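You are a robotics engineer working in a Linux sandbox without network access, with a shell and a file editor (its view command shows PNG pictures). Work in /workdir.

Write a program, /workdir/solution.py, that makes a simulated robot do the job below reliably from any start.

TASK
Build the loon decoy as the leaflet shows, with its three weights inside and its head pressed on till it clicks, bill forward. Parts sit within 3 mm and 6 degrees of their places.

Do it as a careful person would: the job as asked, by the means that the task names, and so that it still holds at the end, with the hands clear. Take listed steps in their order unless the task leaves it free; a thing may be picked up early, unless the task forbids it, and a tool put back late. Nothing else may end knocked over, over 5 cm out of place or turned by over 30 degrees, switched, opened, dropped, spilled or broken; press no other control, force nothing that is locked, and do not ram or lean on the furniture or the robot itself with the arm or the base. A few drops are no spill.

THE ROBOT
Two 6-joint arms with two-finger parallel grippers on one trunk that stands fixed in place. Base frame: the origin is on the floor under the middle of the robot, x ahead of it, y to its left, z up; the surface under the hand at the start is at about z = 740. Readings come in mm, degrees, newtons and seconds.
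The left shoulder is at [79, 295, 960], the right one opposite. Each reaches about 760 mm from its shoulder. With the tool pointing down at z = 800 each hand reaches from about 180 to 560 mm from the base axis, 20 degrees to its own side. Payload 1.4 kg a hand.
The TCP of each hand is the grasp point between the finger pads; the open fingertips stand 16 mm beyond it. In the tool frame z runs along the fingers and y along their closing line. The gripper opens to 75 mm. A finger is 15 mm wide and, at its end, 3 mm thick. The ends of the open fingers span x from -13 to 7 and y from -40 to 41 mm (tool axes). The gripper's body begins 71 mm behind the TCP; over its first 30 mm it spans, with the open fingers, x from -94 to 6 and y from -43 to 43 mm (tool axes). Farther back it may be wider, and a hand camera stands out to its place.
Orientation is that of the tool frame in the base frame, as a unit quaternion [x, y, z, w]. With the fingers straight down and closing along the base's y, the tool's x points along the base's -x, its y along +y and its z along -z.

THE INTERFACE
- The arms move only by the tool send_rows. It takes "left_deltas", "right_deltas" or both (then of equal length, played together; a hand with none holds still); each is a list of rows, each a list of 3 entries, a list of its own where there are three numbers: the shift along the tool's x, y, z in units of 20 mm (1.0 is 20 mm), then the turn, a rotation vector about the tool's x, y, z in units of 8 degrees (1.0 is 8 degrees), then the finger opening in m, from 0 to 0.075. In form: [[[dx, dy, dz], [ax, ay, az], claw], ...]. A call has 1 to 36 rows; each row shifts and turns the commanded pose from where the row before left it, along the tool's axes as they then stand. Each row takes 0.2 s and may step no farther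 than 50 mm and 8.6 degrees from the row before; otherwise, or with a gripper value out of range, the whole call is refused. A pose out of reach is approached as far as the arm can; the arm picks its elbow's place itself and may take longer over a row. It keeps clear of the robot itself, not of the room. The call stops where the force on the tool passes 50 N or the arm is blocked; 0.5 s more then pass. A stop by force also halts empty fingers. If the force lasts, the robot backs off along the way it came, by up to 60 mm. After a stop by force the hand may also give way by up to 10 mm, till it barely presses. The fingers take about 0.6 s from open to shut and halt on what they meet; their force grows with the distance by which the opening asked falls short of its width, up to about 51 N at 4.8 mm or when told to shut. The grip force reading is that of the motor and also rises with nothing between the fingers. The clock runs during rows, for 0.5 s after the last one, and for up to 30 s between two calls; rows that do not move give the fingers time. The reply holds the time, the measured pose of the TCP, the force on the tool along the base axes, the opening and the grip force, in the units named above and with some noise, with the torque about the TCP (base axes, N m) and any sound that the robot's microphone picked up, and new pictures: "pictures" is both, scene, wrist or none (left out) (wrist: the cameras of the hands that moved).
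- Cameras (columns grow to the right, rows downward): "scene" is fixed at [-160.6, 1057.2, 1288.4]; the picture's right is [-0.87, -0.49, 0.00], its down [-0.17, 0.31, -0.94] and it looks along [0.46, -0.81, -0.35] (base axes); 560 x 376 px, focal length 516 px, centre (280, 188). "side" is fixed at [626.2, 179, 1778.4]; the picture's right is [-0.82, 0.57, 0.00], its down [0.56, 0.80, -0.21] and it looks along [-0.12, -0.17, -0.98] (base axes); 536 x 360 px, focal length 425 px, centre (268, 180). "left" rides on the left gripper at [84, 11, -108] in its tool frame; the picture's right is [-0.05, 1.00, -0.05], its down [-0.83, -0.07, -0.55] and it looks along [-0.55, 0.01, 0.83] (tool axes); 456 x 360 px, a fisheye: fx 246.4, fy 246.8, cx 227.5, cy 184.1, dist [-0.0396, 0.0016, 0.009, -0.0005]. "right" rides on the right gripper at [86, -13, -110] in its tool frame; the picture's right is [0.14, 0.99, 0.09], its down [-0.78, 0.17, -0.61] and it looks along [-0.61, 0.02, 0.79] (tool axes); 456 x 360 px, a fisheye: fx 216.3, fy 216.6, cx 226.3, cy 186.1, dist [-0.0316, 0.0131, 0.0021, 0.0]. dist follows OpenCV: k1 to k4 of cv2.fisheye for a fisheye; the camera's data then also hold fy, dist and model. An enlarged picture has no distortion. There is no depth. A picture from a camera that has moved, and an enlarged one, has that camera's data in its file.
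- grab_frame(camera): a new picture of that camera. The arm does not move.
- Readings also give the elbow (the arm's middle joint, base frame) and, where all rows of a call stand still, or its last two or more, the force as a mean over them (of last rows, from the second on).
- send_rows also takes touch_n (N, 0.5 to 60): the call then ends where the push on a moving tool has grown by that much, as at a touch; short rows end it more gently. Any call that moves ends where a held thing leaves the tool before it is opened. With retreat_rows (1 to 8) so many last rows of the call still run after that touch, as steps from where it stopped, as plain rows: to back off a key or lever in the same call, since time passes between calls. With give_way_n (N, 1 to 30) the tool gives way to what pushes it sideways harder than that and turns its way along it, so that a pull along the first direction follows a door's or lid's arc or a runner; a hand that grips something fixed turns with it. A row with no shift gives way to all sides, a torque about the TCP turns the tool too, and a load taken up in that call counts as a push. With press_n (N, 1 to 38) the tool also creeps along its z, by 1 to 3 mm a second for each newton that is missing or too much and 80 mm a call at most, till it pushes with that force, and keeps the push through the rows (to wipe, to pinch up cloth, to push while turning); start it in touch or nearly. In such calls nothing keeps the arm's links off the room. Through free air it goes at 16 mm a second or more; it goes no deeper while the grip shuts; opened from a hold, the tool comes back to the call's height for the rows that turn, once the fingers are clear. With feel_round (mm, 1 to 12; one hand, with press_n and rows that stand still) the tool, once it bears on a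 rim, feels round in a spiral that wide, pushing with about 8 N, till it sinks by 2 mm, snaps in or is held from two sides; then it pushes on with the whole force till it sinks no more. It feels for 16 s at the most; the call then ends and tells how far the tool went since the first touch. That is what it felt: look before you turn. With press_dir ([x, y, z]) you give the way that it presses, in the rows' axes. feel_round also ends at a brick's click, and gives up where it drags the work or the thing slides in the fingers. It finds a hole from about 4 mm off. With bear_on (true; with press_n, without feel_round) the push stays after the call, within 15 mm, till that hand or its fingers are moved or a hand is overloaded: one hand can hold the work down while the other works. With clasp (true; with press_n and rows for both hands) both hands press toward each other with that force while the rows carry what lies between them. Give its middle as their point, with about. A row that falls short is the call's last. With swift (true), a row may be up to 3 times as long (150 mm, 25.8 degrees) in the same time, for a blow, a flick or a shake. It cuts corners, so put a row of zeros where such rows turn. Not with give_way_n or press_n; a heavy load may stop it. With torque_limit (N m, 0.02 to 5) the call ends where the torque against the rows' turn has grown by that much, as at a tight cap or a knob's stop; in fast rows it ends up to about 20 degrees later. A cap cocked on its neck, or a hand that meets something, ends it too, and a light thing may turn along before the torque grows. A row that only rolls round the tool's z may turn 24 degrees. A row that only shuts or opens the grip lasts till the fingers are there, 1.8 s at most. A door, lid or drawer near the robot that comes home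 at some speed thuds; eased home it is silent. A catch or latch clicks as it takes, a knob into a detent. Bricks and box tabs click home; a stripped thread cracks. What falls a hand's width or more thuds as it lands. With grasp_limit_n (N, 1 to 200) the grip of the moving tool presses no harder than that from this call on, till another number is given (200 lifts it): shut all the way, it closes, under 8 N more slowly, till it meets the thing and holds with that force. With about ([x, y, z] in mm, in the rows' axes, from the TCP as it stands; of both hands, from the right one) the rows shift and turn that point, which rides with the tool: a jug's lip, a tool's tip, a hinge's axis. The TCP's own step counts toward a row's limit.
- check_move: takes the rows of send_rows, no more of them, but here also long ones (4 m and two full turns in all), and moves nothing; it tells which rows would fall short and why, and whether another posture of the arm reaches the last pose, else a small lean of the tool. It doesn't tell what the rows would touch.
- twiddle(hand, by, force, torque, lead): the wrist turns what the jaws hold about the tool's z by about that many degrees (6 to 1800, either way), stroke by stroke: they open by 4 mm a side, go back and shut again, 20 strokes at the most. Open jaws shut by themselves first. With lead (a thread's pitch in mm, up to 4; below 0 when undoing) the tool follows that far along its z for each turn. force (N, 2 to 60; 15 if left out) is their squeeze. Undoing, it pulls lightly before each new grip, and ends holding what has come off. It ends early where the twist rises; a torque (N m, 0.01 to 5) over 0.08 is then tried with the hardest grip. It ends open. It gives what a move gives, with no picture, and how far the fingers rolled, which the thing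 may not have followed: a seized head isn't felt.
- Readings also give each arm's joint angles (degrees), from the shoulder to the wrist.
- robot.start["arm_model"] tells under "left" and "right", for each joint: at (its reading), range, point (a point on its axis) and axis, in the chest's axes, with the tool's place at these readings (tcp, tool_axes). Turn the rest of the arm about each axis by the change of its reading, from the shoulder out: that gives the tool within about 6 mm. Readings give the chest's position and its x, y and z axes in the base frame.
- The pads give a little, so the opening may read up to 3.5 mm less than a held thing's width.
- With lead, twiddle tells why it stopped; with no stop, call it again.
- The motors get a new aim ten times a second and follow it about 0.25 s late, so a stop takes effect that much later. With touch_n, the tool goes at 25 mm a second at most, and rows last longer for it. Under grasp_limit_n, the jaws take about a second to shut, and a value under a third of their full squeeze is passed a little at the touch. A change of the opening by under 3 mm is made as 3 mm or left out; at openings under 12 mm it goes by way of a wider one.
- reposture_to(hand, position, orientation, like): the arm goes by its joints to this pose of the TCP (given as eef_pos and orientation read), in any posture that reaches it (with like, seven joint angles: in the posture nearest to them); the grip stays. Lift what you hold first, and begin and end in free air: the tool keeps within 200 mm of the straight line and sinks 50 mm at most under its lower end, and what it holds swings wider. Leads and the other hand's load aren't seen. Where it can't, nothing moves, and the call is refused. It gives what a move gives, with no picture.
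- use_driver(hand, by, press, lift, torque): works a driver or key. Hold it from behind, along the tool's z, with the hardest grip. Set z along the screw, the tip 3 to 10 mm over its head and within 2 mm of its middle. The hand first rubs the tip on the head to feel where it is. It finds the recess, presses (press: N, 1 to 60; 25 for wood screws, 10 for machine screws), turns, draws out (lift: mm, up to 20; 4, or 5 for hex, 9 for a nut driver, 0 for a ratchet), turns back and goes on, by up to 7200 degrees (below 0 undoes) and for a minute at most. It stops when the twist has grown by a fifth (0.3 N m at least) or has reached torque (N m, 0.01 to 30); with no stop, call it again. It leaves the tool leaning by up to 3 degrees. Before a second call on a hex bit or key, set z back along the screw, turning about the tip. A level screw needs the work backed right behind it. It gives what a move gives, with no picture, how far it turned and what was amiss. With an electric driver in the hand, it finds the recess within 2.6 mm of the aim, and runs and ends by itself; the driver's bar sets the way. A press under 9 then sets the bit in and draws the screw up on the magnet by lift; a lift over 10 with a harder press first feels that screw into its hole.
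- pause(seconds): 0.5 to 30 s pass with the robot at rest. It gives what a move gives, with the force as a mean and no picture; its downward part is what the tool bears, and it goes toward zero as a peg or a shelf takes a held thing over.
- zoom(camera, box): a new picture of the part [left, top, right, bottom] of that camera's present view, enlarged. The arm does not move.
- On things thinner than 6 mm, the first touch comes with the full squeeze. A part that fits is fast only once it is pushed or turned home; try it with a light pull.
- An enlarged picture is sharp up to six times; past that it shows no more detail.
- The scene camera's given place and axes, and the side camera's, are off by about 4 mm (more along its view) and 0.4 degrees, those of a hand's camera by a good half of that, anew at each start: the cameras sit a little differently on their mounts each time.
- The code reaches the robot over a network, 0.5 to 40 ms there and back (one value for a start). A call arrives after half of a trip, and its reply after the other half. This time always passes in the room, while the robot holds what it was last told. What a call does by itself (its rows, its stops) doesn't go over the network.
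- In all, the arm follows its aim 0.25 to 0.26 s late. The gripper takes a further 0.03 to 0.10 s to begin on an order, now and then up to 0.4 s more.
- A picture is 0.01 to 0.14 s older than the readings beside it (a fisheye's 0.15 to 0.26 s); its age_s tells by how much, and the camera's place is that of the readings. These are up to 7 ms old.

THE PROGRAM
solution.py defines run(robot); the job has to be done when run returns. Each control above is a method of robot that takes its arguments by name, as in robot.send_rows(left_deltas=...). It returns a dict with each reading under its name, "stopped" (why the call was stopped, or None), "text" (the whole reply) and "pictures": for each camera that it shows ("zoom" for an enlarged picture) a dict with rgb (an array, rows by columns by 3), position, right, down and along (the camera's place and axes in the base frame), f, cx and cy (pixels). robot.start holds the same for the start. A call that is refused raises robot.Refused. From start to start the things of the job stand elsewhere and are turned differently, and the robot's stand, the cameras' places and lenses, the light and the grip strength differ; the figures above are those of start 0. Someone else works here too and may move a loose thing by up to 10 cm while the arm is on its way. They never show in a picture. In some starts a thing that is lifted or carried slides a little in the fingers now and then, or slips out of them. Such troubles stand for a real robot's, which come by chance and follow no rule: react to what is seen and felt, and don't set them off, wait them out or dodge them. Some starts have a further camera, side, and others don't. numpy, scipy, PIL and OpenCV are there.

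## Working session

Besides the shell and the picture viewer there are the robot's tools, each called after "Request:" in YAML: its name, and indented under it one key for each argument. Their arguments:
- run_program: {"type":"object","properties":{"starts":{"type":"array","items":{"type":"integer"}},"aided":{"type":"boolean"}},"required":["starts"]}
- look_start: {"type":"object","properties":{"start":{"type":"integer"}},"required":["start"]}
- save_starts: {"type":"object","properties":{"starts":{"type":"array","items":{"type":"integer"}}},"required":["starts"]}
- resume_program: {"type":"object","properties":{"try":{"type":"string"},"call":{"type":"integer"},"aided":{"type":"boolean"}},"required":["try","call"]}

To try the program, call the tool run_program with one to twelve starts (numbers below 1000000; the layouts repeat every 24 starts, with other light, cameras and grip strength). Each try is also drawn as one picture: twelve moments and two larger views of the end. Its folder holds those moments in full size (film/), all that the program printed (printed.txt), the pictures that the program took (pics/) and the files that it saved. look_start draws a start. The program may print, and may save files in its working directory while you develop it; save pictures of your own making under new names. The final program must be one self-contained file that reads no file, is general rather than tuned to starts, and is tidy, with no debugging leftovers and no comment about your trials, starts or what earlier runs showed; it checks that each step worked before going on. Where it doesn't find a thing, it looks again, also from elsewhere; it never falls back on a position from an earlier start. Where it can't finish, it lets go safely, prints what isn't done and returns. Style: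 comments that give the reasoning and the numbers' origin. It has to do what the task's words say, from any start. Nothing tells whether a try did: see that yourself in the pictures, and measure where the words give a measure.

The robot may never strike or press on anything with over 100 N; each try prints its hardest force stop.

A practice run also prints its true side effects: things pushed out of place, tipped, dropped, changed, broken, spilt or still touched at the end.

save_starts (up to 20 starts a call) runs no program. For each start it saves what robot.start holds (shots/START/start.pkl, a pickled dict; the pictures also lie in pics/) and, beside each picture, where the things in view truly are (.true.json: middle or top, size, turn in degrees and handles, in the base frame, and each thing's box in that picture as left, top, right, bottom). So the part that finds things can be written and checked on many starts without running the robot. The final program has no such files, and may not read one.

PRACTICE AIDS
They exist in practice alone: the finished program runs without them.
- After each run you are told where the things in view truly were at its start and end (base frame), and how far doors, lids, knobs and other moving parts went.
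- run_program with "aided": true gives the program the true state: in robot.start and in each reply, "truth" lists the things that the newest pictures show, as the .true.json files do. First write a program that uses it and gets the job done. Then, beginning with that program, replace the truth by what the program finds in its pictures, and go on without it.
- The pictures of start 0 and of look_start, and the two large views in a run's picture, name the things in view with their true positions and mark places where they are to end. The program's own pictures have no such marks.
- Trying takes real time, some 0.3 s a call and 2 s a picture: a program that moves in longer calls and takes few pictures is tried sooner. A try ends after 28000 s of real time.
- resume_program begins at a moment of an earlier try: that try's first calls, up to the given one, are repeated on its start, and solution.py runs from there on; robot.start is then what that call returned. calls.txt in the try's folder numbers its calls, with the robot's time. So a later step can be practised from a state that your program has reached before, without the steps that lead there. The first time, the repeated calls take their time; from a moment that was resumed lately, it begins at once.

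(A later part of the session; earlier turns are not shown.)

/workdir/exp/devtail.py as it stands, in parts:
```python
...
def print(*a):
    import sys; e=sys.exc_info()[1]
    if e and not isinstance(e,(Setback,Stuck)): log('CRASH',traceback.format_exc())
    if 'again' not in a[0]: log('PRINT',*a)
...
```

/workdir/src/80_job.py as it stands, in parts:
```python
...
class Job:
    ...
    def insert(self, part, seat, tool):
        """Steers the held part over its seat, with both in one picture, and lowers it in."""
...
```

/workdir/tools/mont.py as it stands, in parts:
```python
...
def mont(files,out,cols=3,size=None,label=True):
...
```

Request:
run_program:
  starts: [272,273,274,275,276,277,278,279,280,281,282,283]

```text
start 272: the program ran to its end; ended at 562 s after 416 calls; force stops 0; side effects: none; picture: runs/049_start272/film.png
truly, at the start (base frame, mm): decoy hull middle [429.0, -210.0, 784.0], turned -98.0 degrees; decoy wing middle [494.0, 46.0, 758.0], turned -96.0 degrees; decoy wing middle [398.0, 79.0, 758.0], turned -91.0 degrees; ballast weight middle [586.0, -322.0, 759.0], turned -155.0 degrees; ballast weight middle [464.0, -371.0, 759.0], turned -154.0 degrees; ballast weight middle [406.0, -489.0, 759.0], turned 0.0 degrees; decoy back middle [578.0, -186.0, 768.0], turned -99.0 degrees; decoy tail middle [334.0, -82.0, 758.0], turned 53.0 degrees; striped collar middle [312.0, -262.0, 754.0], turned 107.0 degrees; decoy head middle [309.0, -409.0, 759.0], turned 22.0 degrees; reel rung middle [416.0, 286.0, 776.0], turned -142.0 degrees; reel rung middle [551.0, 265.0, 776.0], turned -91.0 degrees
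truly, at the end (base frame, mm): decoy hull middle [429.0, -210.0, 784.0], turned -98.0 degrees; decoy wing middle [465.0, -231.0, 798.0], turned -98.0 degrees; decoy wing middle [389.0, -221.0, 798.0], turned -98.0 degrees; ballast weight middle [429.0, -213.0, 787.0], turned 179.0 degrees; ballast weight middle [435.0, -174.0, 787.0], turned -86.0 degrees; ballast weight middle [424.0, -250.0, 787.0], turned 70.0 degrees; decoy back middle [429.0, -213.0, 808.0], turned -98.0 degrees; decoy tail middle [414.0, -322.0, 798.0], turned -98.0 degrees; striped collar middle [442.0, -116.0, 794.0], turned 91.0 degrees; decoy head middle [447.0, -85.0, 837.0], turned -98.0 degrees

start 273: the program ran to its end; ended at 679 s after 525 calls; force stops 0; side effects: none; picture: runs/049_start273/film.png
truly, at the start (base frame, mm): decoy hull middle [479.0, -218.0, 783.0], turned -170.0 degrees; decoy wing middle [525.0, 96.0, 757.0], turned -95.0 degrees; decoy wing middle [340.0, 125.0, 757.0], turned -109.0 degrees; ballast weight middle [400.0, -357.0, 758.0], turned 104.0 degrees; ballast weight middle [537.0, -525.0, 758.0], turned 26.0 degrees; ballast weight middle [504.0, -395.0, 758.0], turned -22.0 degrees; decoy back middle [590.0, 164.0, 767.0], turned -102.0 degrees; decoy tail middle [643.0, -445.0, 757.0], turned -156.0 degrees; striped collar middle [643.0, -11.0, 753.0], turned 15.0 degrees; decoy head middle [244.0, -456.0, 758.0], turned -94.0 degrees; reel rung middle [480.0, 392.0, 775.0], turned -84.0 degrees; reel rung middle [418.0, 261.0, 775.0], turned -129.0 degrees; reel rung middle [484.0, 329.0, 775.0], turned -130.0 degrees; reel wall plate middle [467.0, 548.0, 808.0], turned -67.0 degrees; reel rung middle [490.0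, 263.0, 775.0], turned -143.0 degrees; pegged disc middle [488.0, 706.0, 760.0], turned -93.0 degrees
truly, at the end (base frame, mm): decoy hull middle [480.0, -217.0, 783.0], turned -171.0 degrees; decoy wing middle [471.0, -258.0, 797.0], turned -171.0 degrees; decoy wing middle [458.0, -182.0, 797.0], turned -171.0 degrees; ballast weight middle [440.0, -224.0, 786.0], turned -83.0 degrees; ballast weight middle [477.0, -217.0, 786.0], turned -101.0 degrees; ballast weight middle [515.0, -212.0, 786.0], turned -151.0 degrees; decoy back middle [478.0, -218.0, 807.0], turned -171.0 degrees; decoy tail middle [369.0, -235.0, 797.0], turned -171.0 degrees; striped collar middle [574.0, -202.0, 793.0], turned 144.0 degrees; decoy head middle [605.0, -196.0, 835.0], turned -171.0 degrees; reel wall plate middle [467.0, 548.0, 808.0], turned -67.0 degrees; reel rung middle [480.0, 392.0, 775.0], turned -84.0 degrees
Trying again: the back isn't where it was

start 274: the program ran to its end; ended at 639 s after 468 calls; force stops 0; side effects: none; picture: runs/049_start274/film.png
truly, at the start (base frame, mm): decoy hull middle [387.0, -146.0, 772.0], turned -26.0 degrees; decoy wing middle [523.0, 145.0, 746.0], turned -72.0 degrees; decoy wing middle [377.0, 152.0, 746.0], turned -120.0 degrees; ballast weight middle [400.0, -352.0, 747.0], turned -7.0 degrees; ballast weight middle [235.0, -241.0, 747.0], turned -173.0 degrees; ballast weight middle [561.0, -155.0, 747.0], turned 91.0 degrees; decoy back middle [604.0, 74.0, 756.0], turned -94.0 degrees; decoy tail middle [445.0, -310.0, 745.0], turned -106.0 degrees; striped collar middle [498.0, -392.0, 741.0], turned 169.0 degrees; decoy head middle [308.0, -526.0, 746.0], turned -140.0 degrees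; reel rung middle [408.0, 303.0, 764.0], turned -109.0 degrees; reel rung middle [490.0, 340.0, 764.0], turned -80.0 degrees; reel rung middle [539.0, 330.0, 764.0], turned -113.0 degrees; reel rung middle [456.0, 388.0, 764.0], turned -56.0 degrees
truly, at the end (base frame, mm): decoy hull middle [388.0, -146.0, 772.0], turned -25.0 degrees; decoy wing middle [418.0, -118.0, 786.0], turned -26.0 degrees; decoy wing middle [385.0, -188.0, 786.0], turned -25.0 degrees; ballast weight middle [424.0, -163.0, 775.0], turned 28.0 degrees; ballast weight middle [389.0, -147.0, 775.0], turned 86.0 degrees; ballast weight middle [355.0, -131.0, 775.0], turned 157.0 degrees; decoy back middle [388.0, -147.0, 796.0], turned 155.0 degrees; decoy tail middle [489.0, -194.0, 785.0], turned -26.0 degrees; striped collar middle [302.0, -106.0, 781.0], turned 28.0 degrees; decoy head middle [273.0, -93.0, 824.0], turned -24.0 degrees; reel rung middle [456.0, 388.0, 764.0], turned -56.0 degrees; reel rung middle [408.0, 303.0, 764.0], turned -109.0 degrees; reel wall plate middle [498.0, 496.0, 796.0], turned -53.0 degrees

start 275: the program ran to its end; ended at 558 s after 428 calls; force stops 0; side effects: none; picture: runs/049_start275/film.png
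truly, at the start (base frame, mm): decoy hull middle [422.0, 93.0, 785.0], turned -160.0 degrees; decoy wing middle [478.0, 276.0, 758.0], turned -97.0 degrees; decoy wing middle [369.0, 253.0, 758.0], turned -108.0 degrees; ballast weight middle [669.0, -257.0, 759.0], turned -69.0 degrees; ballast weight middle [398.0, -305.0, 759.0], turned 104.0 degrees; ballast weight middle [614.0, -227.0, 759.0], turned -163.0 degrees; decoy back middle [223.0, 237.0, 769.0], turned -49.0 degrees; decoy tail middle [554.0, -55.0, 758.0], turned 127.0 degrees; striped collar middle [297.0, -103.0, 754.0], turned 52.0 degrees; decoy head middle [539.0, -328.0, 759.0], turned -3.0 degrees; reel rung middle [325.0, 480.0, 776.0], turned -133.0 degrees; reel rung middle [413.0, 511.0, 776.0], turned -33.0 degrees; reel rung middle [455.0, 540.0, 776.0], turned -35.0 degrees; reel rung middle [388.0, 567.0, 776.0], turned -71.0 degrees
truly, at the end (base frame, mm): decoy hull middle [422.0, 93.0, 785.0], turned -160.0 degrees; decoy wing middle [420.0, 51.0, 798.0], turned -160.0 degrees; decoy wing middle [394.0, 124.0, 798.0], turned -161.0 degrees; ballast weight middle [420.0, 92.0, 787.0], turned 39.0 degrees; ballast weight middle [384.0, 80.0, 787.0], turned -117.0 degrees; ballast weight middle [455.0, 105.0, 787.0], turned -160.0 degrees; decoy back middle [420.0, 93.0, 809.0], turned 20.0 degrees; decoy tail middle [315.0, 55.0, 798.0], turned -160.0 degrees; striped collar middle [511.0, 125.0, 794.0], turned -170.0 degrees; decoy head middle [541.0, 136.0, 837.0], turned -161.0 degrees; reel rung middle [325.0, 480.0, 776.0], turned -133.0 degrees; reel rung middle [388.0, 567.0, 776.0], turned -71.0 degrees; reel rung middle [413.0, 511.0, 776.0], turned -33.0 degrees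; reel wall plate middle [390.0, 719.0, 809.0], turned -119.0 degrees; reel rung middle [455.0, 540.0, 776.0], turned -35.0 degrees
Trying again: the weight slipped out of the fingers

start 276: the program ran to its end; ended at 818 s after 577 calls; force stops 0; side effects: none; picture: runs/049_start276/film.png
truly, at the start (base frame, mm): decoy hull middle [550.0, -207.0, 785.0], turned -110.0 degrees; decoy wing middle [672.0, 97.0, 758.0], turned -100.0 degrees; decoy wing middle [540.0, 89.0, 758.0], turned -123.0 degrees; ballast weight middle [485.0, -566.0, 759.0], turned -10.0 degrees; ballast weight middle [387.0, -407.0, 759.0], turned 1.0 degrees; ballast weight middle [344.0, -500.0, 759.0], turned 141.0 degrees; decoy back middle [423.0, -183.0, 769.0], turned -103.0 degrees; decoy tail middle [681.0, -222.0, 758.0], turned -97.0 degrees; striped collar middle [311.0, -253.0, 754.0], turned 60.0 degrees; decoy head middle [618.0, -490.0, 759.0], turned 105.0 degrees; reel rung middle [554.0, 277.0, 776.0], turned -79.0 degrees; reel rung middle [584.0, 365.0, 776.0], turned -144.0 degrees
truly, at the end (base frame, mm): decoy hull middle [550.0, -207.0, 785.0], turned -110.0 degrees; decoy wing middle [582.0, -234.0, 798.0], turned -109.0 degrees; decoy wing middle [509.0, -208.0, 798.0], turned -110.0 degrees; ballast weight middle [563.0, -173.0, 787.0], turned 60.0 degrees; ballast weight middle [550.0, -209.0, 787.0], turned 27.0 degrees; ballast weight middle [537.0, -244.0, 788.0], turned -166.0 degrees; decoy back middle [550.0, -209.0, 809.0], turned -110.0 degrees; decoy tail middle [512.0, -313.0, 798.0], turned -110.0 degrees; striped collar middle [583.0, -117.0, 794.0], turned 40.0 degrees; decoy head middle [594.0, -89.0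, 838.0], turned -111.0 degrees
Trying again: the wing+ lies otherwise than planned for

start 277: the program ran to its end; ended at 683 s after 527 calls; force stops 0; side effects: none; picture: runs/049_start277/film.png
truly, at the start (base frame, mm): decoy hull middle [441.0, 41.0, 772.0], turned -156.0 degrees; decoy wing middle [505.0, 371.0, 746.0], turned -66.0 degrees; decoy wing middle [339.0, 201.0, 746.0], turned -130.0 degrees; ballast weight middle [304.0, 42.0, 747.0], turned 79.0 degrees; ballast weight middle [431.0, -57.0, 747.0], turned 35.0 degrees; ballast weight middle [423.0, -207.0, 747.0], turned 149.0 degrees; decoy back middle [588.0, 269.0, 756.0], turned -67.0 degrees; decoy tail middle [587.0, -98.0, 745.0], turned 68.0 degrees; striped collar middle [331.0, -114.0, 741.0], turned -69.0 degrees; decoy head middle [529.0, -308.0, 746.0], turned 141.0 degrees; reel rung middle [357.0, 467.0, 764.0], turned -47.0 degrees; reel rung middle [501.0, 476.0, 764.0], turned -78.0 degrees; reel rung middle [430.0, 542.0, 764.0], turned -74.0 degrees
truly, at the end (base frame, mm): decoy hull middle [441.0, 41.0, 772.0], turned -155.0 degrees; decoy wing middle [444.0, 0.0, 786.0], turned -155.0 degrees; decoy wing middle [411.0, 70.0, 786.0], turned -155.0 degrees; ballast weight middle [440.0, 40.0, 775.0], turned 44.0 degrees; ballast weight middle [474.0, 57.0, 775.0], turned -44.0 degrees; decoy back middle [440.0, 42.0, 796.0], turned 25.0 degrees; decoy tail middle [340.0, -6.0, 785.0], turned -155.0 degrees; striped collar middle [527.0, 81.0, 781.0], turned -75.0 degrees; decoy head middle [556.0, 95.0, 824.0], turned -155.0 degrees; reel rung middle [357.0, 467.0, 764.0], turned -47.0 degrees; reel rung middle [411.0, 618.0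, 764.0], turned -144.0 degrees; reel rung middle [430.0, 542.0, 764.0], turned -74.0 degrees; reel wall plate middle [423.0, 787.0, 796.0], turned -51.0 degrees; reel rung middle [501.0, 476.0, 764.0], turned -78.0 degrees
Trying again: the wing+ isn't where it was

start 278: the program ran to its end; ended at 757 s after 535 calls; force stops 0; side effects: none; picture: runs/049_start278/film.png
truly, at the start (base frame, mm): decoy hull middle [408.0, 56.0, 783.0], turned 9.0 degrees; decoy wing middle [511.0, 312.0, 756.0], turned -91.0 degrees; decoy wing middle [422.0, 276.0, 756.0], turned -69.0 degrees; ballast weight middle [431.0, -260.0, 757.0], turned -154.0 degrees; ballast weight middle [654.0, 206.0, 757.0], turned -161.0 degrees; ballast weight middle [521.0, -109.0, 757.0], turned 112.0 degrees; decoy back middle [649.0, 402.0, 767.0], turned -85.0 degrees; decoy tail middle [374.0, -170.0, 756.0], turned 136.0 degrees; striped collar middle [549.0, -187.0, 752.0], turned 38.0 degrees; decoy head middle [650.0, -86.0, 757.0], turned 62.0 degrees; reel rung middle [386.0, 466.0, 774.0], turned -128.0 degrees; reel rung middle [425.0, 487.0, 774.0], turned -85.0 degrees; reel rung middle [397.0, 557.0, 774.0], turned -103.0 degrees; reel rung middle [322.0, 599.0, 774.0], turned -87.0 degrees
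truly, at the end (base frame, mm): decoy hull middle [408.0, 56.0, 783.0], turned 9.0 degrees; decoy wing middle [418.0, 97.0, 796.0], turned 9.0 degrees; decoy wing middle [429.0, 20.0, 796.0], turned 8.0 degrees; ballast weight middle [448.0, 63.0, 785.0], turned 19.0 degrees; ballast weight middle [373.0, 51.0, 785.0], turned 123.0 degrees; ballast weight middle [410.0, 56.0, 785.0], turned -121.0 degrees; decoy back middle [411.0, 57.0, 807.0], turned -171.0 degrees; decoy tail middle [519.0, 73.0, 796.0], turned 9.0 degrees; striped collar middle [314.0, 41.0, 792.0], turned -70.0 degrees; decoy head middle [283.0, 36.0, 835.0], turned 9.0 degrees; reel rung middle [322.0, 599.0, 774.0], turned -87.0 degrees; reel rung middle [397.0, 557.0, 774.0], turned -103.0 degrees; reel rung middle [386.0, 466.0, 774.0], turned -128.0 degrees; reel rung middle [425.0, 487.0, 774.0], turned -85.0 degrees; reel wall plate middle [397.0, 708.0, 807.0], turned -78.0 degrees
Trying again: the wing+ slipped out of the fingers

start 279: the program ran to its end; ended at 788 s after 548 calls; force stops 0; side effects: none; picture: runs/049_start279/film.png
truly, at the start (base frame, mm): decoy hull middle [357.0, 133.0, 782.0], turned -153.0 degrees; decoy wing middle [431.0, 343.0, 756.0], turned -97.0 degrees; decoy wing middle [305.0, 295.0, 756.0], turned -79.0 degrees; ballast weight middle [558.0, 99.0, 757.0], turned 34.0 degrees; ballast weight middle [426.0, -104.0, 757.0], turned 142.0 degrees; ballast weight middle [355.0, -23.0, 757.0], turned 0.0 degrees; decoy back middle [588.0, 374.0, 766.0], turned -165.0 degrees; decoy tail middle [614.0, 3.0, 756.0], turned -23.0 degrees; striped collar middle [499.0, -41.0, 752.0], turned 102.0 degrees; decoy head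 middle [662.0, -208.0, 757.0], turned 108.0 degrees; reel rung middle [402.0, 482.0, 774.0], turned -66.0 degrees; reel rung middle [382.0, 527.0, 774.0], turned -96.0 degrees; reel rung middle [290.0, 559.0, 774.0], turned -40.0 degrees; reel rung middle [452.0, 589.0, 774.0], turned -97.0 degrees
truly, at the end (base frame, mm): decoy hull middle [357.0, 133.0, 782.0], turned -154.0 degrees; decoy wing middle [361.0, 92.0, 796.0], turned -153.0 degrees; decoy wing middle [326.0, 161.0, 796.0], turned -154.0 degrees; ballast weight middle [322.0, 116.0, 785.0], turned -165.0 degrees; ballast weight middle [356.0, 132.0, 785.0], turned 154.0 degrees; ballast weight middle [390.0, 149.0, 785.0], turned -18.0 degrees; decoy back middle [357.0, 133.0, 806.0], turned -154.0 degrees; decoy tail middle [257.0, 84.0, 796.0], turned -154.0 degrees; striped collar middle [443.0, 176.0, 792.0], turned -52.0 degrees; decoy head middle [471.0, 190.0, 834.0], turned -153.0 degrees; reel rung middle [290.0, 559.0, 774.0], turned -40.0 degrees; reel rung middle [382.0, 527.0, 774.0], turned -96.0 degrees; reel wall plate middle [285.0, 752.0, 807.0], turned -41.0 degrees; reel rung middle [402.0, 482.0, 774.0], turned -66.0 degrees; reel rung middle [452.0, 589.0, 774.0], turned -97.0 degrees; axle spacer middle [462.0, 701.0, 751.0], turned -55.0 degrees
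Trying again: the wing+ slipped out of the fingers
Trying again: the head slipped out of the fingers
Trying again: the head lies otherwise than planned for

start 280: the program ran to its end; ended at 674 s after 504 calls; force stops 0; side effects: none; picture: runs/049_start280/film.png
truly, at the start (base frame, mm): decoy hull middle [328.0, -24.0, 775.0], turned -47.0 degrees; decoy wing middle [544.0, 198.0, 749.0], turned -87.0 degrees; decoy wing middle [389.0, 211.0, 749.0], turned -101.0 degrees; ballast weight middle [634.0, 14.0, 750.0], turned 114.0 degrees; ballast weight middle [271.0, -411.0, 750.0], turned -95.0 degrees; ballast weight middle [564.0, -117.0, 750.0], turned -70.0 degrees; decoy back middle [659.0, 200.0, 759.0], turned 91.0 degrees; decoy tail middle [376.0, -281.0, 749.0], turned -142.0 degrees; striped collar middle [562.0, -269.0, 745.0], turned -42.0 degrees; decoy head middle [497.0, -453.0, 750.0], turned 101.0 degrees; reel rung middle [441.0, 368.0, 767.0], turned -82.0 degrees
truly, at the end (base frame, mm): decoy hull middle [328.0, -25.0, 775.0], turned -47.0 degrees; decoy wing middle [367.0, -9.0, 789.0], turned -46.0 degrees; decoy wing middle [310.0, -62.0, 789.0], turned -47.0 degrees; ballast weight middle [303.0, 1.0, 778.0], turned 9.0 degrees; ballast weight middle [355.0, -54.0, 778.0], turned 53.0 degrees; ballast weight middle [329.0, -26.0, 778.0], turned -43.0 degrees; decoy back middle [329.0, -26.0, 799.0], turned -47.0 degrees; decoy tail middle [405.0, -106.0, 789.0], turned -46.0 degrees; striped collar middle [263.0, 45.0, 785.0], turned 123.0 degrees; decoy head middle [241.0, 68.0, 828.0], turned -47.0 degrees; reel rung middle [394.0, 427.0, 767.0], turned -44.0 degrees; reel rung middle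 [441.0, 368.0, 767.0], turned -82.0 degrees; reel rung middle [485.0, 434.0, 767.0], turned -124.0 degrees
Trying again: the back isn't properly in the fingers

start 281: the program ran to its end; ended at 750 s after 567 calls; force stops 0; side effects: none; picture: runs/049_start281/film.png
truly, at the start (base frame, mm): decoy hull middle [422.0, -27.0, 779.0], turned -158.0 degrees; decoy wing middle [550.0, 198.0, 753.0], turned -86.0 degrees; decoy wing middle [469.0, 163.0, 753.0], turned -85.0 degrees; ballast weight middle [334.0, -277.0, 754.0], turned 32.0 degrees; ballast weight middle [570.0, -283.0, 754.0], turned 66.0 degrees; ballast weight middle [359.0, -213.0, 754.0], turned -49.0 degrees; decoy back middle [662.0, 154.0, 763.0], turned -67.0 degrees; decoy tail middle [598.0, -40.0, 753.0], turned 103.0 degrees; striped collar middle [582.0, -180.0, 749.0], turned -3.0 degrees; decoy head middle [467.0, -385.0, 754.0], turned 71.0 degrees; reel rung middle [451.0, 380.0, 771.0], turned -130.0 degrees; reel rung middle [486.0, 500.0, 771.0], turned -78.0 degrees; reel rung middle [506.0, 359.0, 771.0], turned -54.0 degrees; reel wall plate middle [454.0, 638.0, 804.0], turned -97.0 degrees; reel rung middle [564.0, 516.0, 771.0], turned -93.0 degrees; reel knob middle [645.0, 454.0, 751.0], turned -71.0 degrees
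truly, at the end (base frame, mm): decoy hull middle [422.0, -27.0, 779.0], turned -158.0 degrees; decoy wing middle [423.0, -69.0, 793.0], turned -158.0 degrees; decoy wing middle [393.0, 3.0, 793.0], turned -159.0 degrees; ballast weight middle [385.0, -42.0, 782.0], turned 153.0 degrees; ballast weight middle [421.0, -28.0, 782.0], turned -110.0 degrees; decoy back middle [420.0, -29.0, 803.0], turned 21.0 degrees; decoy tail middle [319.0, -69.0, 793.0], turned -158.0 degrees; striped collar middle [510.0, 9.0, 789.0], turned 46.0 degrees; decoy head middle [540.0, 20.0, 832.0], turned -159.0 degrees; reel wall plate middle [454.0, 638.0, 804.0], turned -97.0 degrees; reel rung middle [486.0, 500.0, 771.0], turned -78.0 degrees; reel rung middle [451.0, 380.0, 771.0], turned -130.0 degrees
Trying again: the wing+ slipped out of the fingers

start 282: the program ran to its end; ended at 837 s after 608 calls; force stops 0; side effects: none; picture: runs/049_start282/film.png
truly, at the start (base frame, mm): decoy hull middle [440.0, -49.0, 769.0], turned -168.0 degrees; decoy wing middle [507.0, 207.0, 743.0], turned -101.0 degrees; decoy wing middle [353.0, 252.0, 743.0], turned -116.0 degrees; ballast weight middle [520.0, -223.0, 744.0], turned 67.0 degrees; ballast weight middle [420.0, -217.0, 744.0], turned 137.0 degrees; ballast weight middle [426.0, -165.0, 744.0], turned 89.0 degrees; decoy back middle [627.0, 162.0, 753.0], turned 51.0 degrees; decoy tail middle [650.0, -101.0, 743.0], turned 104.0 degrees; striped collar middle [653.0, 72.0, 739.0], turned -108.0 degrees; decoy head middle [524.0, -376.0, 744.0], turned 129.0 degrees; reel rung middle [446.0, 432.0, 761.0], turned -69.0 degrees; reel rung middle [492.0, 448.0, 761.0], turned -85.0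 degrees; reel rung middle [437.0, 489.0, 761.0], turned -53.0 degrees
truly, at the end (base frame, mm): decoy hull middle [440.0, -49.0, 769.0], turned -168.0 degrees; decoy wing middle [433.0, -90.0, 783.0], turned -168.0 degrees; decoy wing middle [417.0, -14.0, 783.0], turned -168.0 degrees; ballast weight middle [475.0, -41.0, 772.0], turned -146.0 degrees; ballast weight middle [401.0, -57.0, 772.0], turned -152.0 degrees; ballast weight middle [438.0, -49.0, 772.0], turned -122.0 degrees; decoy back middle [437.0, -50.0, 793.0], turned -168.0 degrees; decoy tail middle [330.0, -73.0, 783.0], turned -168.0 degrees; striped collar middle [533.0, -30.0, 779.0], turned 102.0 degrees; decoy head middle [564.0, -23.0, 822.0], turned -168.0 degrees; reel rung middle [437.0, 489.0, 761.0], turned -53.0 degrees; reel wall plate middle [412.0, 720.0, 794.0], turned -45.0 degrees; reel rung middle [446.0, 432.0, 761.0], turned -69.0 degrees

start 283: the program ran to its end; ended at 632 s after 493 calls; force stops 0; side effects: none; picture: runs/049_start283/film.png
truly, at the start (base frame, mm): decoy hull middle [476.0, 79.0, 778.0], turned -91.0 degrees; decoy wing middle [544.0, 363.0, 751.0], turned -96.0 degrees; decoy wing middle [298.0, 245.0, 751.0], turned -107.0 degrees; ballast weight middle [521.0, -257.0, 752.0], turned -1.0 degrees; ballast weight middle [413.0, -87.0, 752.0], turned 28.0 degrees; ballast weight middle [539.0, -300.0, 752.0], turned 7.0 degrees; decoy back middle [587.0, 112.0, 762.0], turned -77.0 degrees; decoy tail middle [347.0, 65.0, 751.0], turned 80.0 degrees; striped collar middle [354.0, -165.0, 747.0], turned 56.0 degrees; decoy head middle [608.0, -158.0, 752.0], turned -161.0 degrees; reel rung middle [342.0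, 467.0, 769.0], turned -66.0 degrees; reel rung middle [400.0, 459.0, 769.0], turned -134.0 degrees; reel rung middle [328.0, 528.0, 769.0], turned -35.0 degrees; reel rung middle [270.0, 525.0, 769.0], turned -101.0 degrees; reel knob middle [519.0, 552.0, 749.0], turned -137.0 degrees
truly, at the end (base frame, mm): decoy hull middle [475.0, 80.0, 778.0], turned -91.0 degrees; decoy wing middle [514.0, 64.0, 791.0], turned -91.0 degrees; decoy wing middle [436.0, 64.0, 791.0], turned -91.0 degrees; ballast weight middle [476.0, 77.0, 780.0], turned 88.0 degrees; ballast weight middle [475.0, 39.0, 780.0], turned 61.0 degrees; decoy back middle [476.0, 76.0, 802.0], turned -91.0 degrees; decoy tail middle [474.0, -33.0, 791.0], turned -91.0 degrees; striped collar middle [477.0, 174.0, 787.0], turned 53.0 degrees; decoy head middle [477.0, 206.0, 830.0], turned -91.0 degrees; reel rung middle [270.0, 525.0, 769.0], turned -101.0 degrees; reel rung middle [328.0, 528.0, 769.0], turned -35.0 degrees; reel rung middle [342.0, 467.0, 769.0], turned -66.0 degrees; reel wall plate middle [327.0, 691.0, 802.0], turned -39.0 degrees; reel rung middle [400.0, 459.0, 769.0], turned -134.0 degrees; pegged disc middle [259.0, 896.0, 754.0], turned -77.0 degrees
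```

```bash
cd /workdir && cat src/55_kit.py; cat src/90_run.py; grep -l "Not finished\|may sit\|isn't clear" runs/049_*/printed.txt; ls runs/049_start277 runs/049_start277/film
```

```text
# ---------------------------------------------------------------------------
# The kit: how each part may lie, where it belongs and how it can be held.
# ---------------------------------------------------------------------------
DOWN = turn(Y, 180)  # the tool pointing down, with its camera toward -x
PAD = shift([0, 0, 10])  # the middle of the pads' ends in the tool's frame
ROUND = 15  # the period that stands for a round part with two equal ends


def lying(shape, up):
    """The pose of a shape that lies on the origin with this direction of its own up."""
    up = unit(up)
    T = turn(unit(np.cross(up, Z) + 1e-9 * X), degrees_between(up, Z))
    points = apply(T, shape.points)
    low, high = points.min(0), points.max(0)
    return shift(-np.r_[(low + high)[:2] / 2, low[2]]) @ T


def pinches(xs, zs, yaws=(0, 180), tilts=range(-25, 56, 5), frame=np.eye(4)):
    """Tool poses in a part's frame with the pads at (x, 0, z) of frame, and how awkward each is.

    A tilt lowers the camera's side. A grasp is best deep and in the middle.
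    """
    x, z, yaw, tilt = np.array(list(itertools.product(xs, zs, yaws, tilts)), float).T
    tools = inv(frame) @ shift(np.c_[x, 0 * x, z]) @ turn(Z, yaw) @ turn(Y, -tilt) @ DOWN @ inv(PAD)
    return list(zip(tools, 0.2 * np.abs(x - x.mean()) + 2 * (z - z.min())))


class Kind:
    """A kind of part.

    ups lists its directions that may be up when it lies free, the usual one first; it can be set
    down on the first three. It looks the same after a turn by period degrees. It is width mm thick
    where it is held, and meets its peg or well entry mm above its seat. When it has fallen over, it
    is held at these xs from its middle, this deep under its top.
    """

    def __init__(self, name, ups, period, width=0, entry=0, grasps=(), xs=(), depths=()):
        self.name, self.shape = name, SHAPES[name]
        self.rests = [lying(self.shape, up) for up in ups]
        self.period, self.width, self.entry = period, width, entry
        for up, depth in zip(ups[1:], depths):
            rest = lying(self.shape, np.round(up))
            top = apply(rest, self.shape.points)[:, 2].max()
            grasps = grasps + pinches(rest[0, 0] * np.array(xs), [top - depth], frame=rest)
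        self.grasps, self.awkward = (np.array([grasp[i] for grasp in grasps]) for i in (0, 1))
        self.checked = self.shape.solids[0].tone == CHECKED
        self.dark = self.checked or self.shape.solids[0].tone == DARK
        self.alike = turn(Z, np.arange(0, 360, period))
        if period == ROUND:
            over = shift(2 * self.shape.centre) @ turn(X, 180)
            self.alike = np.concatenate([self.alike, over @ self.alike])


# Widths and entries follow from the shapes: the small pegs are 18 mm high, the neck peg 36 mm, and
# the back has to pass between wings of 25 mm. Pads stay above the deck and the parts next to them.
HULL = Kind("hull", [Z], 360)
WINGS = [Kind(name, [Z, side * Y, -Z - 0.22 * side * Y, -side * Y], 360, 32, 18,
              pinches((-40, -25, -10, 5), (9.5, 12.5)), (-30, -12, 6), (11, 8, 11))
         for name, side in (("wing+", 1), ("wing-", -1))]
WEIGHT = Kind("weight", [Z, X], ROUND, 22, WELL_DEPTH,
              pinches([0], (18, 21.5), [0], range(-60, 66, 5)))
TAIL = Kind("tail", [Z, X, [-0.06, 0, -1], Y, -Y], 360, 38.7, 18,
            pinches((-22, -12, -2), (10, 13, 16)), [-13], (40, 11, 14, 14))
BACK = Kind("back", [Z, Y, -Z], 180, 41.4, 25,
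            pinches((-30, -15, 0, 15, 30), (30, 32.5), [0]), (-19, 19), (19, 18))
COLLAR = Kind("collar", [Z, X], ROUND, 44, 36, pinches([0], (9.5, 12.5), [0], range(-60, 66, 5)))
# The head lies on its cheek and bill. It is held by the neck: from above when it stands, and from
# the side when it lies, so that a turn of the wrist stands it up.
HEAD = Kind("head", [[0.215, 0.976, 0.035], [0.215, -0.976, 0.035], Z], 360, 38, 20,
            pinches([0], [16]) + pinches([0], [11], (78, 68, -68, -78), range(-110, -34, 5))
            + pinches([0], [11], (-102, 102), range(85, 136, 5)))
# A weight that has missed its well may stand or lie on the deck, or lean on the well's rim.
ON_DECK = [shift(DECK * Z) @ rest for rest in WEIGHT.rests]
ON_DECK.append(shift((DECK - 8) * Z) @ lying(WEIGHT.shape, [0.47, 0, 0.88]))
# Four dowels of another kit stand on end near the wings. The least touch would topple them.
DOWEL = Kind("dowel", [Z], ROUND)

# The leaflet's steps after the hull, with each part's seat in the hull's frame.
STEPS = ([(WINGS[0], (14.6, 39.1, DECK)), (WINGS[1], (14.6, -39.1, DECK))]
         + [(WEIGHT, (x, 0, DECK - WELL_DEPTH)) for x in WELLS]
         + [(TAIL, (110.6, 0, DECK)), (BACK, (2, 0, DECK)), (COLLAR, (NECK, 0, DECK)),
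            (HEAD, (NECK, 0, DECK + 16))])


def run(robot):
    job = Job(robot)
    try:
        job.build()
    except Exception as reason:  # whatever went wrong, the hand has to let go safely
        left = ", ".join(kind.name for kind, _ in STEPS[job.done:])
        print(f"Not finished: {reason}. Still to fit: {left}.")
    for _ in range(3):
        try:
            job.finish()
            break
        except (Setback, robot.Refused) as reason:
            print(f"The hand isn't clear yet: {reason}.")
runs/049_start277:
calls.txt
film
film.png
pics
printed.txt
solution.py

runs/049_start277/film:
00_0s.png
01_26s.png
02_63s.png
03_89s.png
04_120s.png
05_171s.png
06_212s.png
07_294s.png
08_379s.png
09_470s.png
10_645s.png
11_683s.png
```

View /workdir/runs/049_start277/film.png

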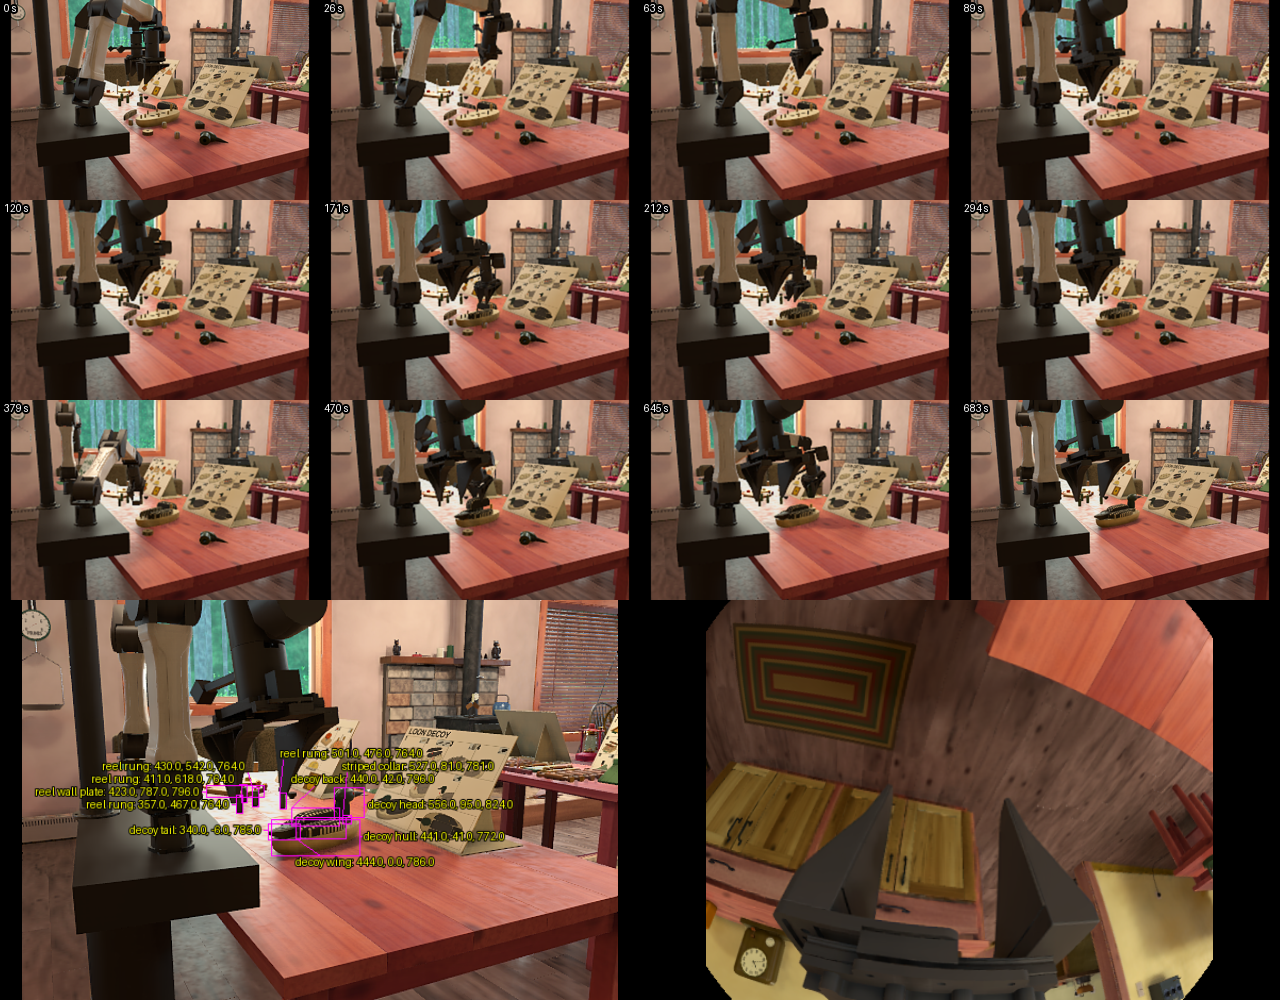

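```bash
cd /workdir && cat > /tmp/chk49.py <<'E'
import numpy as np
D={
272:dict(h=(429,-210,784,-98),w=[(465,-231,798,-98),(389,-221,798,-98)],g=[(429,-213,787),(435,-174,787),(424,-250,787)],b=(429,-213,808,-98),t=(414,-322,798,-98),c=(442,-116,794),H=(447,-85,837,-98)),
273:dict(h=(480,-217,783,-171),w=[(471,-258,797,-171),(458,-182,797,-171)],g=[(440,-224,786),(477,-217,786),(515,-212,786)],b=(478,-218,807,-171),t=(369,-235,797,-171),c=(574,-202,793),H=(605,-196,835,-171)),
274:dict(h=(388,-146,772,-25),w=[(418,-118,786,-26),(385,-188,786,-25)],g=[(424,-163,775),(389,-147,775),(355,-131,775)],b=(388,-147,796,155),t=(489,-194,785,-26),c=(302,-106,781),H=(273,-93,824,-24)),
275:dict(h=(422,93,785,-160),w=[(420,51,798,-160),(394,124,798,-161)],g=[(420,92,787),(384,80,787),(455,105,787)],b=(420,93,809,20),t=(315,55,798,-160),c=(511,125,794),H=(541,136,837,-161)),
276:dict(h=(550,-207,785,-110),w=[(582,-234,798,-109),(509,-208,798,-110)],g=[(563,-173,787),(550,-209,787),(537,-244,788)],b=(550,-209,809,-110),t=(512,-313,798,-110),c=(583,-117,794),H=(594,-89,838,-111)),
277:dict(h=(441,41,772,-155),w=[(444,0,786,-155),(411,70,786,-155)],g=[(440,40,775),(474,57,775)],b=(440,42,796,25),t=(340,-6,785,-155),c=(527,81,781),H=(556,95,824,-155)),
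278:dict(h=(408,56,783,9),w=[(418,97,796,9),(429,20,796,8)],g=[(448,63,785),(373,51,785),(410,56,785)],b=(411,57,807,-171),t=(519,73,796,9),c=(314,41,792),H=(283,36,835,9)),
279:dict(h=(357,133,782,-154),w=[(361,92,796,-153),(326,161,796,-154)],g=[(322,116,785),(356,132,785),(390,149,785)],b=(357,133,806,-154),t=(257,84,796,-154),c=(443,176,792),H=(471,190,834,-153)),
280:dict(h=(328,-25,775,-47),w=[(367,-9,789,-46),(310,-62,789,-47)],g=[(303,1,778),(355,-54,778),(329,-26,778)],b=(329,-26,799,-47),t=(405,-106,789,-46),c=(263,45,785),H=(241,68,828,-47)),
281:dict(h=(422,-27,779,-158),w=[(423,-69,793,-158),(393,3,793,-159)],g=[(385,-42,782),(421,-28,782)],b=(420,-29,803,21),t=(319,-69,793,-158),c=(510,9,789),H=(540,20,832,-159)),
282:dict(h=(440,-49,769,-168),w=[(433,-90,783,-168),(417,-14,783,-168)],g=[(475,-41,772),(401,-57,772),(438,-49,772)],b=(437,-50,793,-168),t=(330,-73,783,-168),c=(533,-30,779),H=(564,-23,822,-168)),
283:dict(h=(475,80,778,-91),w=[(514,64,791,-91),(436,64,791,-91)],g=[(476,77,780),(475,39,780)],b=(476,76,802,-91),t=(474,-33,791,-91),c=(477,174,787),H=(477,206,830,-91)),
}
for s,d in D.items():
    h=d['h'];a=np.radians(h[3]);R=np.array([[np.cos(a),np.sin(a),0],[-np.sin(a),np.cos(a),0],[0,0,1]])
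    f=lambda p:'('+','.join('%d'%round(v) for v in R@(np.array(p[:3])-h[:3]))+(';%d'%((p[3]-h[3]+90)%360-90) if len(p)>3 else '')+')'
    print(s,'W',*map(f,d['w']),'G',*sorted(map(f,d['g'])),'B',f(d['b']),'T',f(d['t']),'C',f(d['c']),'H',f(d['H']))
E
python3 /tmp/chk49.py; for s in 277 281 283; do ls runs/049_start$s/pics/*.png | wc -l; done; ls runs/049_start277/pics | sed -n 200,215p; sed -n 1,30p tools/mont.py
```

```text
272 W (16,39,14;0) (16,-38,14;0) G (-36,1,3) (3,0,3) (40,1,3) B (3,0,24;0) T (113,1,14;0) C (-95,0,10) H (-126,0,53;0)
273 W (15,39,14;0) (16,-38,14;0) G (-35,1,3) (3,0,3) (41,1,3) B (2,1,24;0) T (112,0,14;0) C (-95,0,10) H (-127,-1,52;0)
274 W (15,38,14;-1) (15,-39,14;0) G (-36,0,3) (1,0,3) (40,0,3) B (0,-1,24;180) T (112,-1,13;-1) C (-95,0,9) H (-127,-1,52;1)
275 W (16,39,13;0) (16,-39,13;-1) G (-35,0,2) (2,0,2) (40,-1,2) B (2,-1,24;180) T (114,-1,13;0) C (-95,0,9) H (-127,0,52;-1)
276 W (14,39,13;1) (15,-38,13;0) G (-36,1,2) (2,1,2) (39,0,3) B (2,1,24;0) T (113,1,13;0) C (-96,0,9) H (-126,1,53;-1)
277 W (15,38,14;0) (15,-39,14;0) G (-37,-1,3) (1,0,3) B (0,-1,24;180) T (111,0,13;0) C (-95,0,9) H (-127,0,52;0)
278 W (16,39,13;0) (15,-39,13;-1) G (-35,1,2) (2,0,2) (41,1,2) B (3,1,24;180) T (112,-1,13;0) C (-95,0,9) H (-127,0,52;0)
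279 W (14,39,14;1) (16,-39,14;0) G (-37,0,3) (1,0,3) (39,0,3) B (0,0,24;0) T (111,0,14;0) C (-96,-1,10) H (-127,-1,52;1)
280 W (15,39,14;1) (15,-38,14;0) G (-36,-1,3) (1,0,3) (40,0,3) B (1,0,24;0) T (112,1,14;1) C (-96,0,10) H (-127,0,53;0)
281 W (15,39,14;0) (16,-39,14;-1) G (1,1,3) (40,0,3) B (3,1,24;179) T (111,0,14;0) C (-95,0,10) H (-127,1,53;-1)
282 W (15,39,14;0) (15,-39,14;0) G (-36,-1,3) (2,0,3) (40,0,3) B (3,0,24;0) T (113,1,14;0) C (-95,1,10) H (-127,0,53;0)
283 W (15,39,13;0) (17,-39,13;0) G (3,1,2) (41,1,2) B (4,1,24;0) T (113,1,13;0) C (-94,0,9) H (-126,0,52;0)
140
156
136
355_left.png
361_left.json
361_left.png
366_left.json
366_left.png
374_left.json
374_left.png
380_left.json
380_left.png
384_left.json
384_left.png
389_left.json
389_left.png
392_left.json
392_left.png
399_left.json
import sys,cv2,numpy as np,os
def mont(files,out,cols=3,size=None,label=True):
    ims=[]
    for f in files:
        im=cv2.imread(f) if isinstance(f,str) else f
        if size is None: size=(im.shape[1],im.shape[0])
        s=min(size[0]/im.shape[1],size[1]/im.shape[0])
        im2=cv2.resize(im,(int(im.shape[1]*s),int(im.shape[0]*s)),interpolation=cv2.INTER_CUBIC if s>1 else cv2.INTER_AREA)
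        c=np.zeros((size[1],size[0],3),np.uint8); c[:im2.shape[0],:im2.shape[1]]=im2
        if label and isinstance(f,str): cv2.putText(c,os.path.basename(f)[:-4],(3,14),0,0.45,(0,255,255),1)
        ims.append(c)
    while len(ims)%cols: ims.append(np.zeros_like(ims[0]))
    cv2.imwrite(out,np.vstack([np.hstack(ims[i:i+cols]) for i in range(0,len(ims),cols)]))
if __name__=='__main__':
    out=sys.argv[1]; cols=int(sys.argv[2]); size=None; fs=sys.argv[3:]
    if 'x' in fs[0] and not os.path.exists(fs[0]): size=tuple(map(int,fs[0].split('x'))); fs=fs[1:]
    mont(fs,out,cols,size)
```

```bash
cd /workdir && python3 - <<'E'
import glob,sys
sys.path.insert(0,'tools')
from mont import mont
fs=[]
for s in (277,281,283):
    a=sorted(glob.glob(f'runs/049_start{s}/pics/*.png'))
    n=len(a)
    fs+= [a[int(n*q)] for q in (0.58,0.61,0.64,0.67,0.70,0.73,0.76,0.79)]
mont(fs,'v/hidden49.png',6,(300,240))
E
```

```text
(no output)
```

View /workdir/v/hidden49.png

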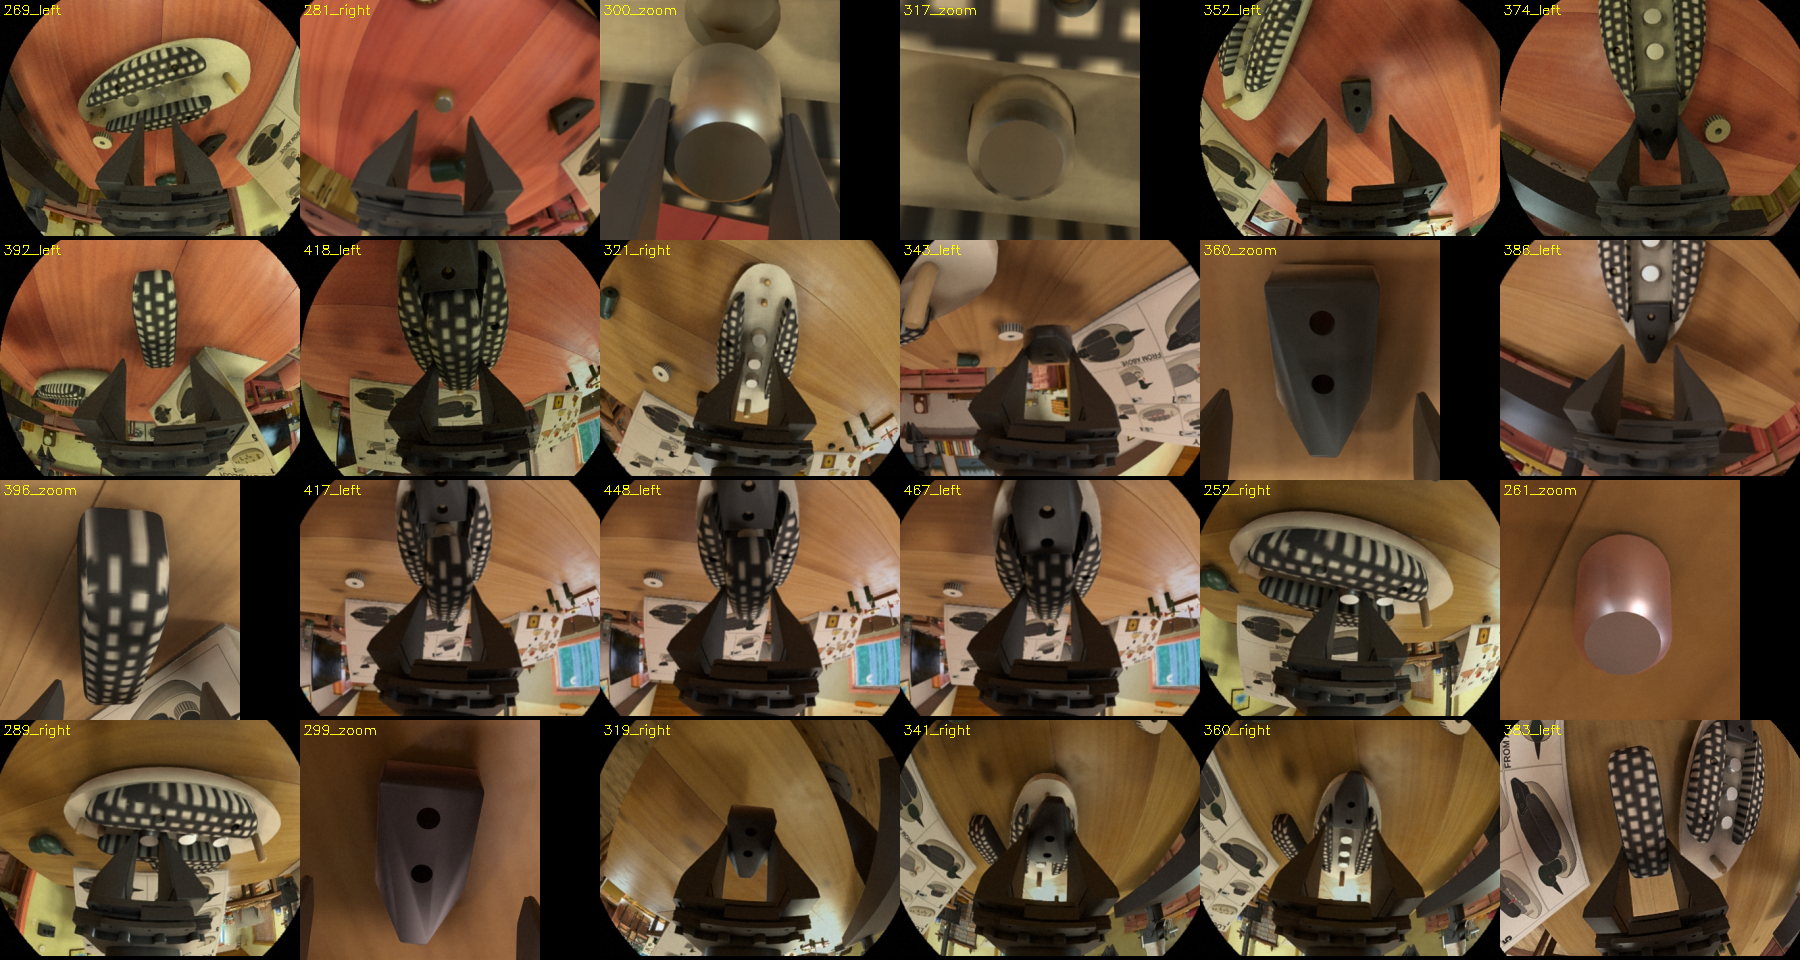

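```bash
cd /workdir && grep -n -i -B2 -A12 "back" src/20_shapes.py | sed -n 1,90p; ls v | grep -i "back\|leaf"; ls; cat NOTES* notes* 2>/dev/null | grep -i -n "symm\|back" | head
```

```text
134-
135-
136:def make_back():
137-    layers = ((0, 68.8, 20.6), (20.2, 68.8, 20.6), (35, 59.7, 20.8), (41, 50.9, 17.9),
138-              (45.1, 37.6, 12))
139-    return Shape([Solid(np.vstack([oval(*layer, 6.5) for layer in layers]), CHECKED)])
140-
141-
142-def make_tail():
143-    sections = ((-36.8, 18.45, 0.9, 22.3), (-35.9, 19.35, 0, 23.2), (9.2, 19.35, 0, 18.8),
144-                (40.5, 6.2, 11.5, 19.8), (41.4, 5.3, 12.4, 18.9))
145-    points = [box([x], [a - w, w - a], [low + b, high - b])
146-              for x, w, low, high in sections for a, b in ((0, 0.9), (0.9, 0))]
147-    return Shape([Solid(np.vstack(points), DARK)],
148-                 [Rim(circle(4.45, 22.7, -23.2), SHADED), Rim(circle(4.45, 21.4, 1.8), SHADED)])
--
158-
159-SHAPES = {
160:    "hull": make_hull(), "wing+": make_wing(1), "wing-": make_wing(-1), "back": make_back(),
161-    "tail": make_tail(), "head": make_head(),
162-    "weight": Shape([Solid(lathe([(8.5, 0), (11, 2.5), (11, 24.3), (8.5, 27)]), STEEL)],
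163-                    [Rim(circle(8.5, 27), STEEL), Rim(circle(8.5, 0), STEEL, -Z)]),
164-    "collar": Shape([Solid(lathe([(22.6, 0), (22.6, 16)], n=36), STEEL)],
165-                    [Rim(circle(22.6, 16, n=36), PALE), Rim(circle(6.45, 16), SHADED)]),
166-    "dowel": Shape([Solid(lathe([(9.5, 0), (9.5, 48)]), DARK),
167-                    Solid(lathe([(4.5, 48), (4.5, 60)], n=12), PALE, np.inf)], tolerance=0.8),
168-}
169-
170-# The room that is left round a dowel: its own size and 8 mm more.
171-BERTH = Shape([Solid(lathe([(18, 0), (18, 68)], n=12), DARK)])
172-# The plate of the robot's stand, which overhangs the table, with 8 mm to spare (base frame).
fit_back.png
__pycache__
build.sh
clutter.png
exp
pics
runs
shots
solution.py
src
start0
tools
v
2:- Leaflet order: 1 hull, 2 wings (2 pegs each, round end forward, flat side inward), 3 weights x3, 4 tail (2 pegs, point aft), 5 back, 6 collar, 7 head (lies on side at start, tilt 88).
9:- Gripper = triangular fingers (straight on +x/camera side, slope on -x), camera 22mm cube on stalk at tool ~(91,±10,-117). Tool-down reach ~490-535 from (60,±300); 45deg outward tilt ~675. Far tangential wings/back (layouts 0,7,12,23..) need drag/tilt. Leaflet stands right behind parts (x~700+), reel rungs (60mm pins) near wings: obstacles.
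```

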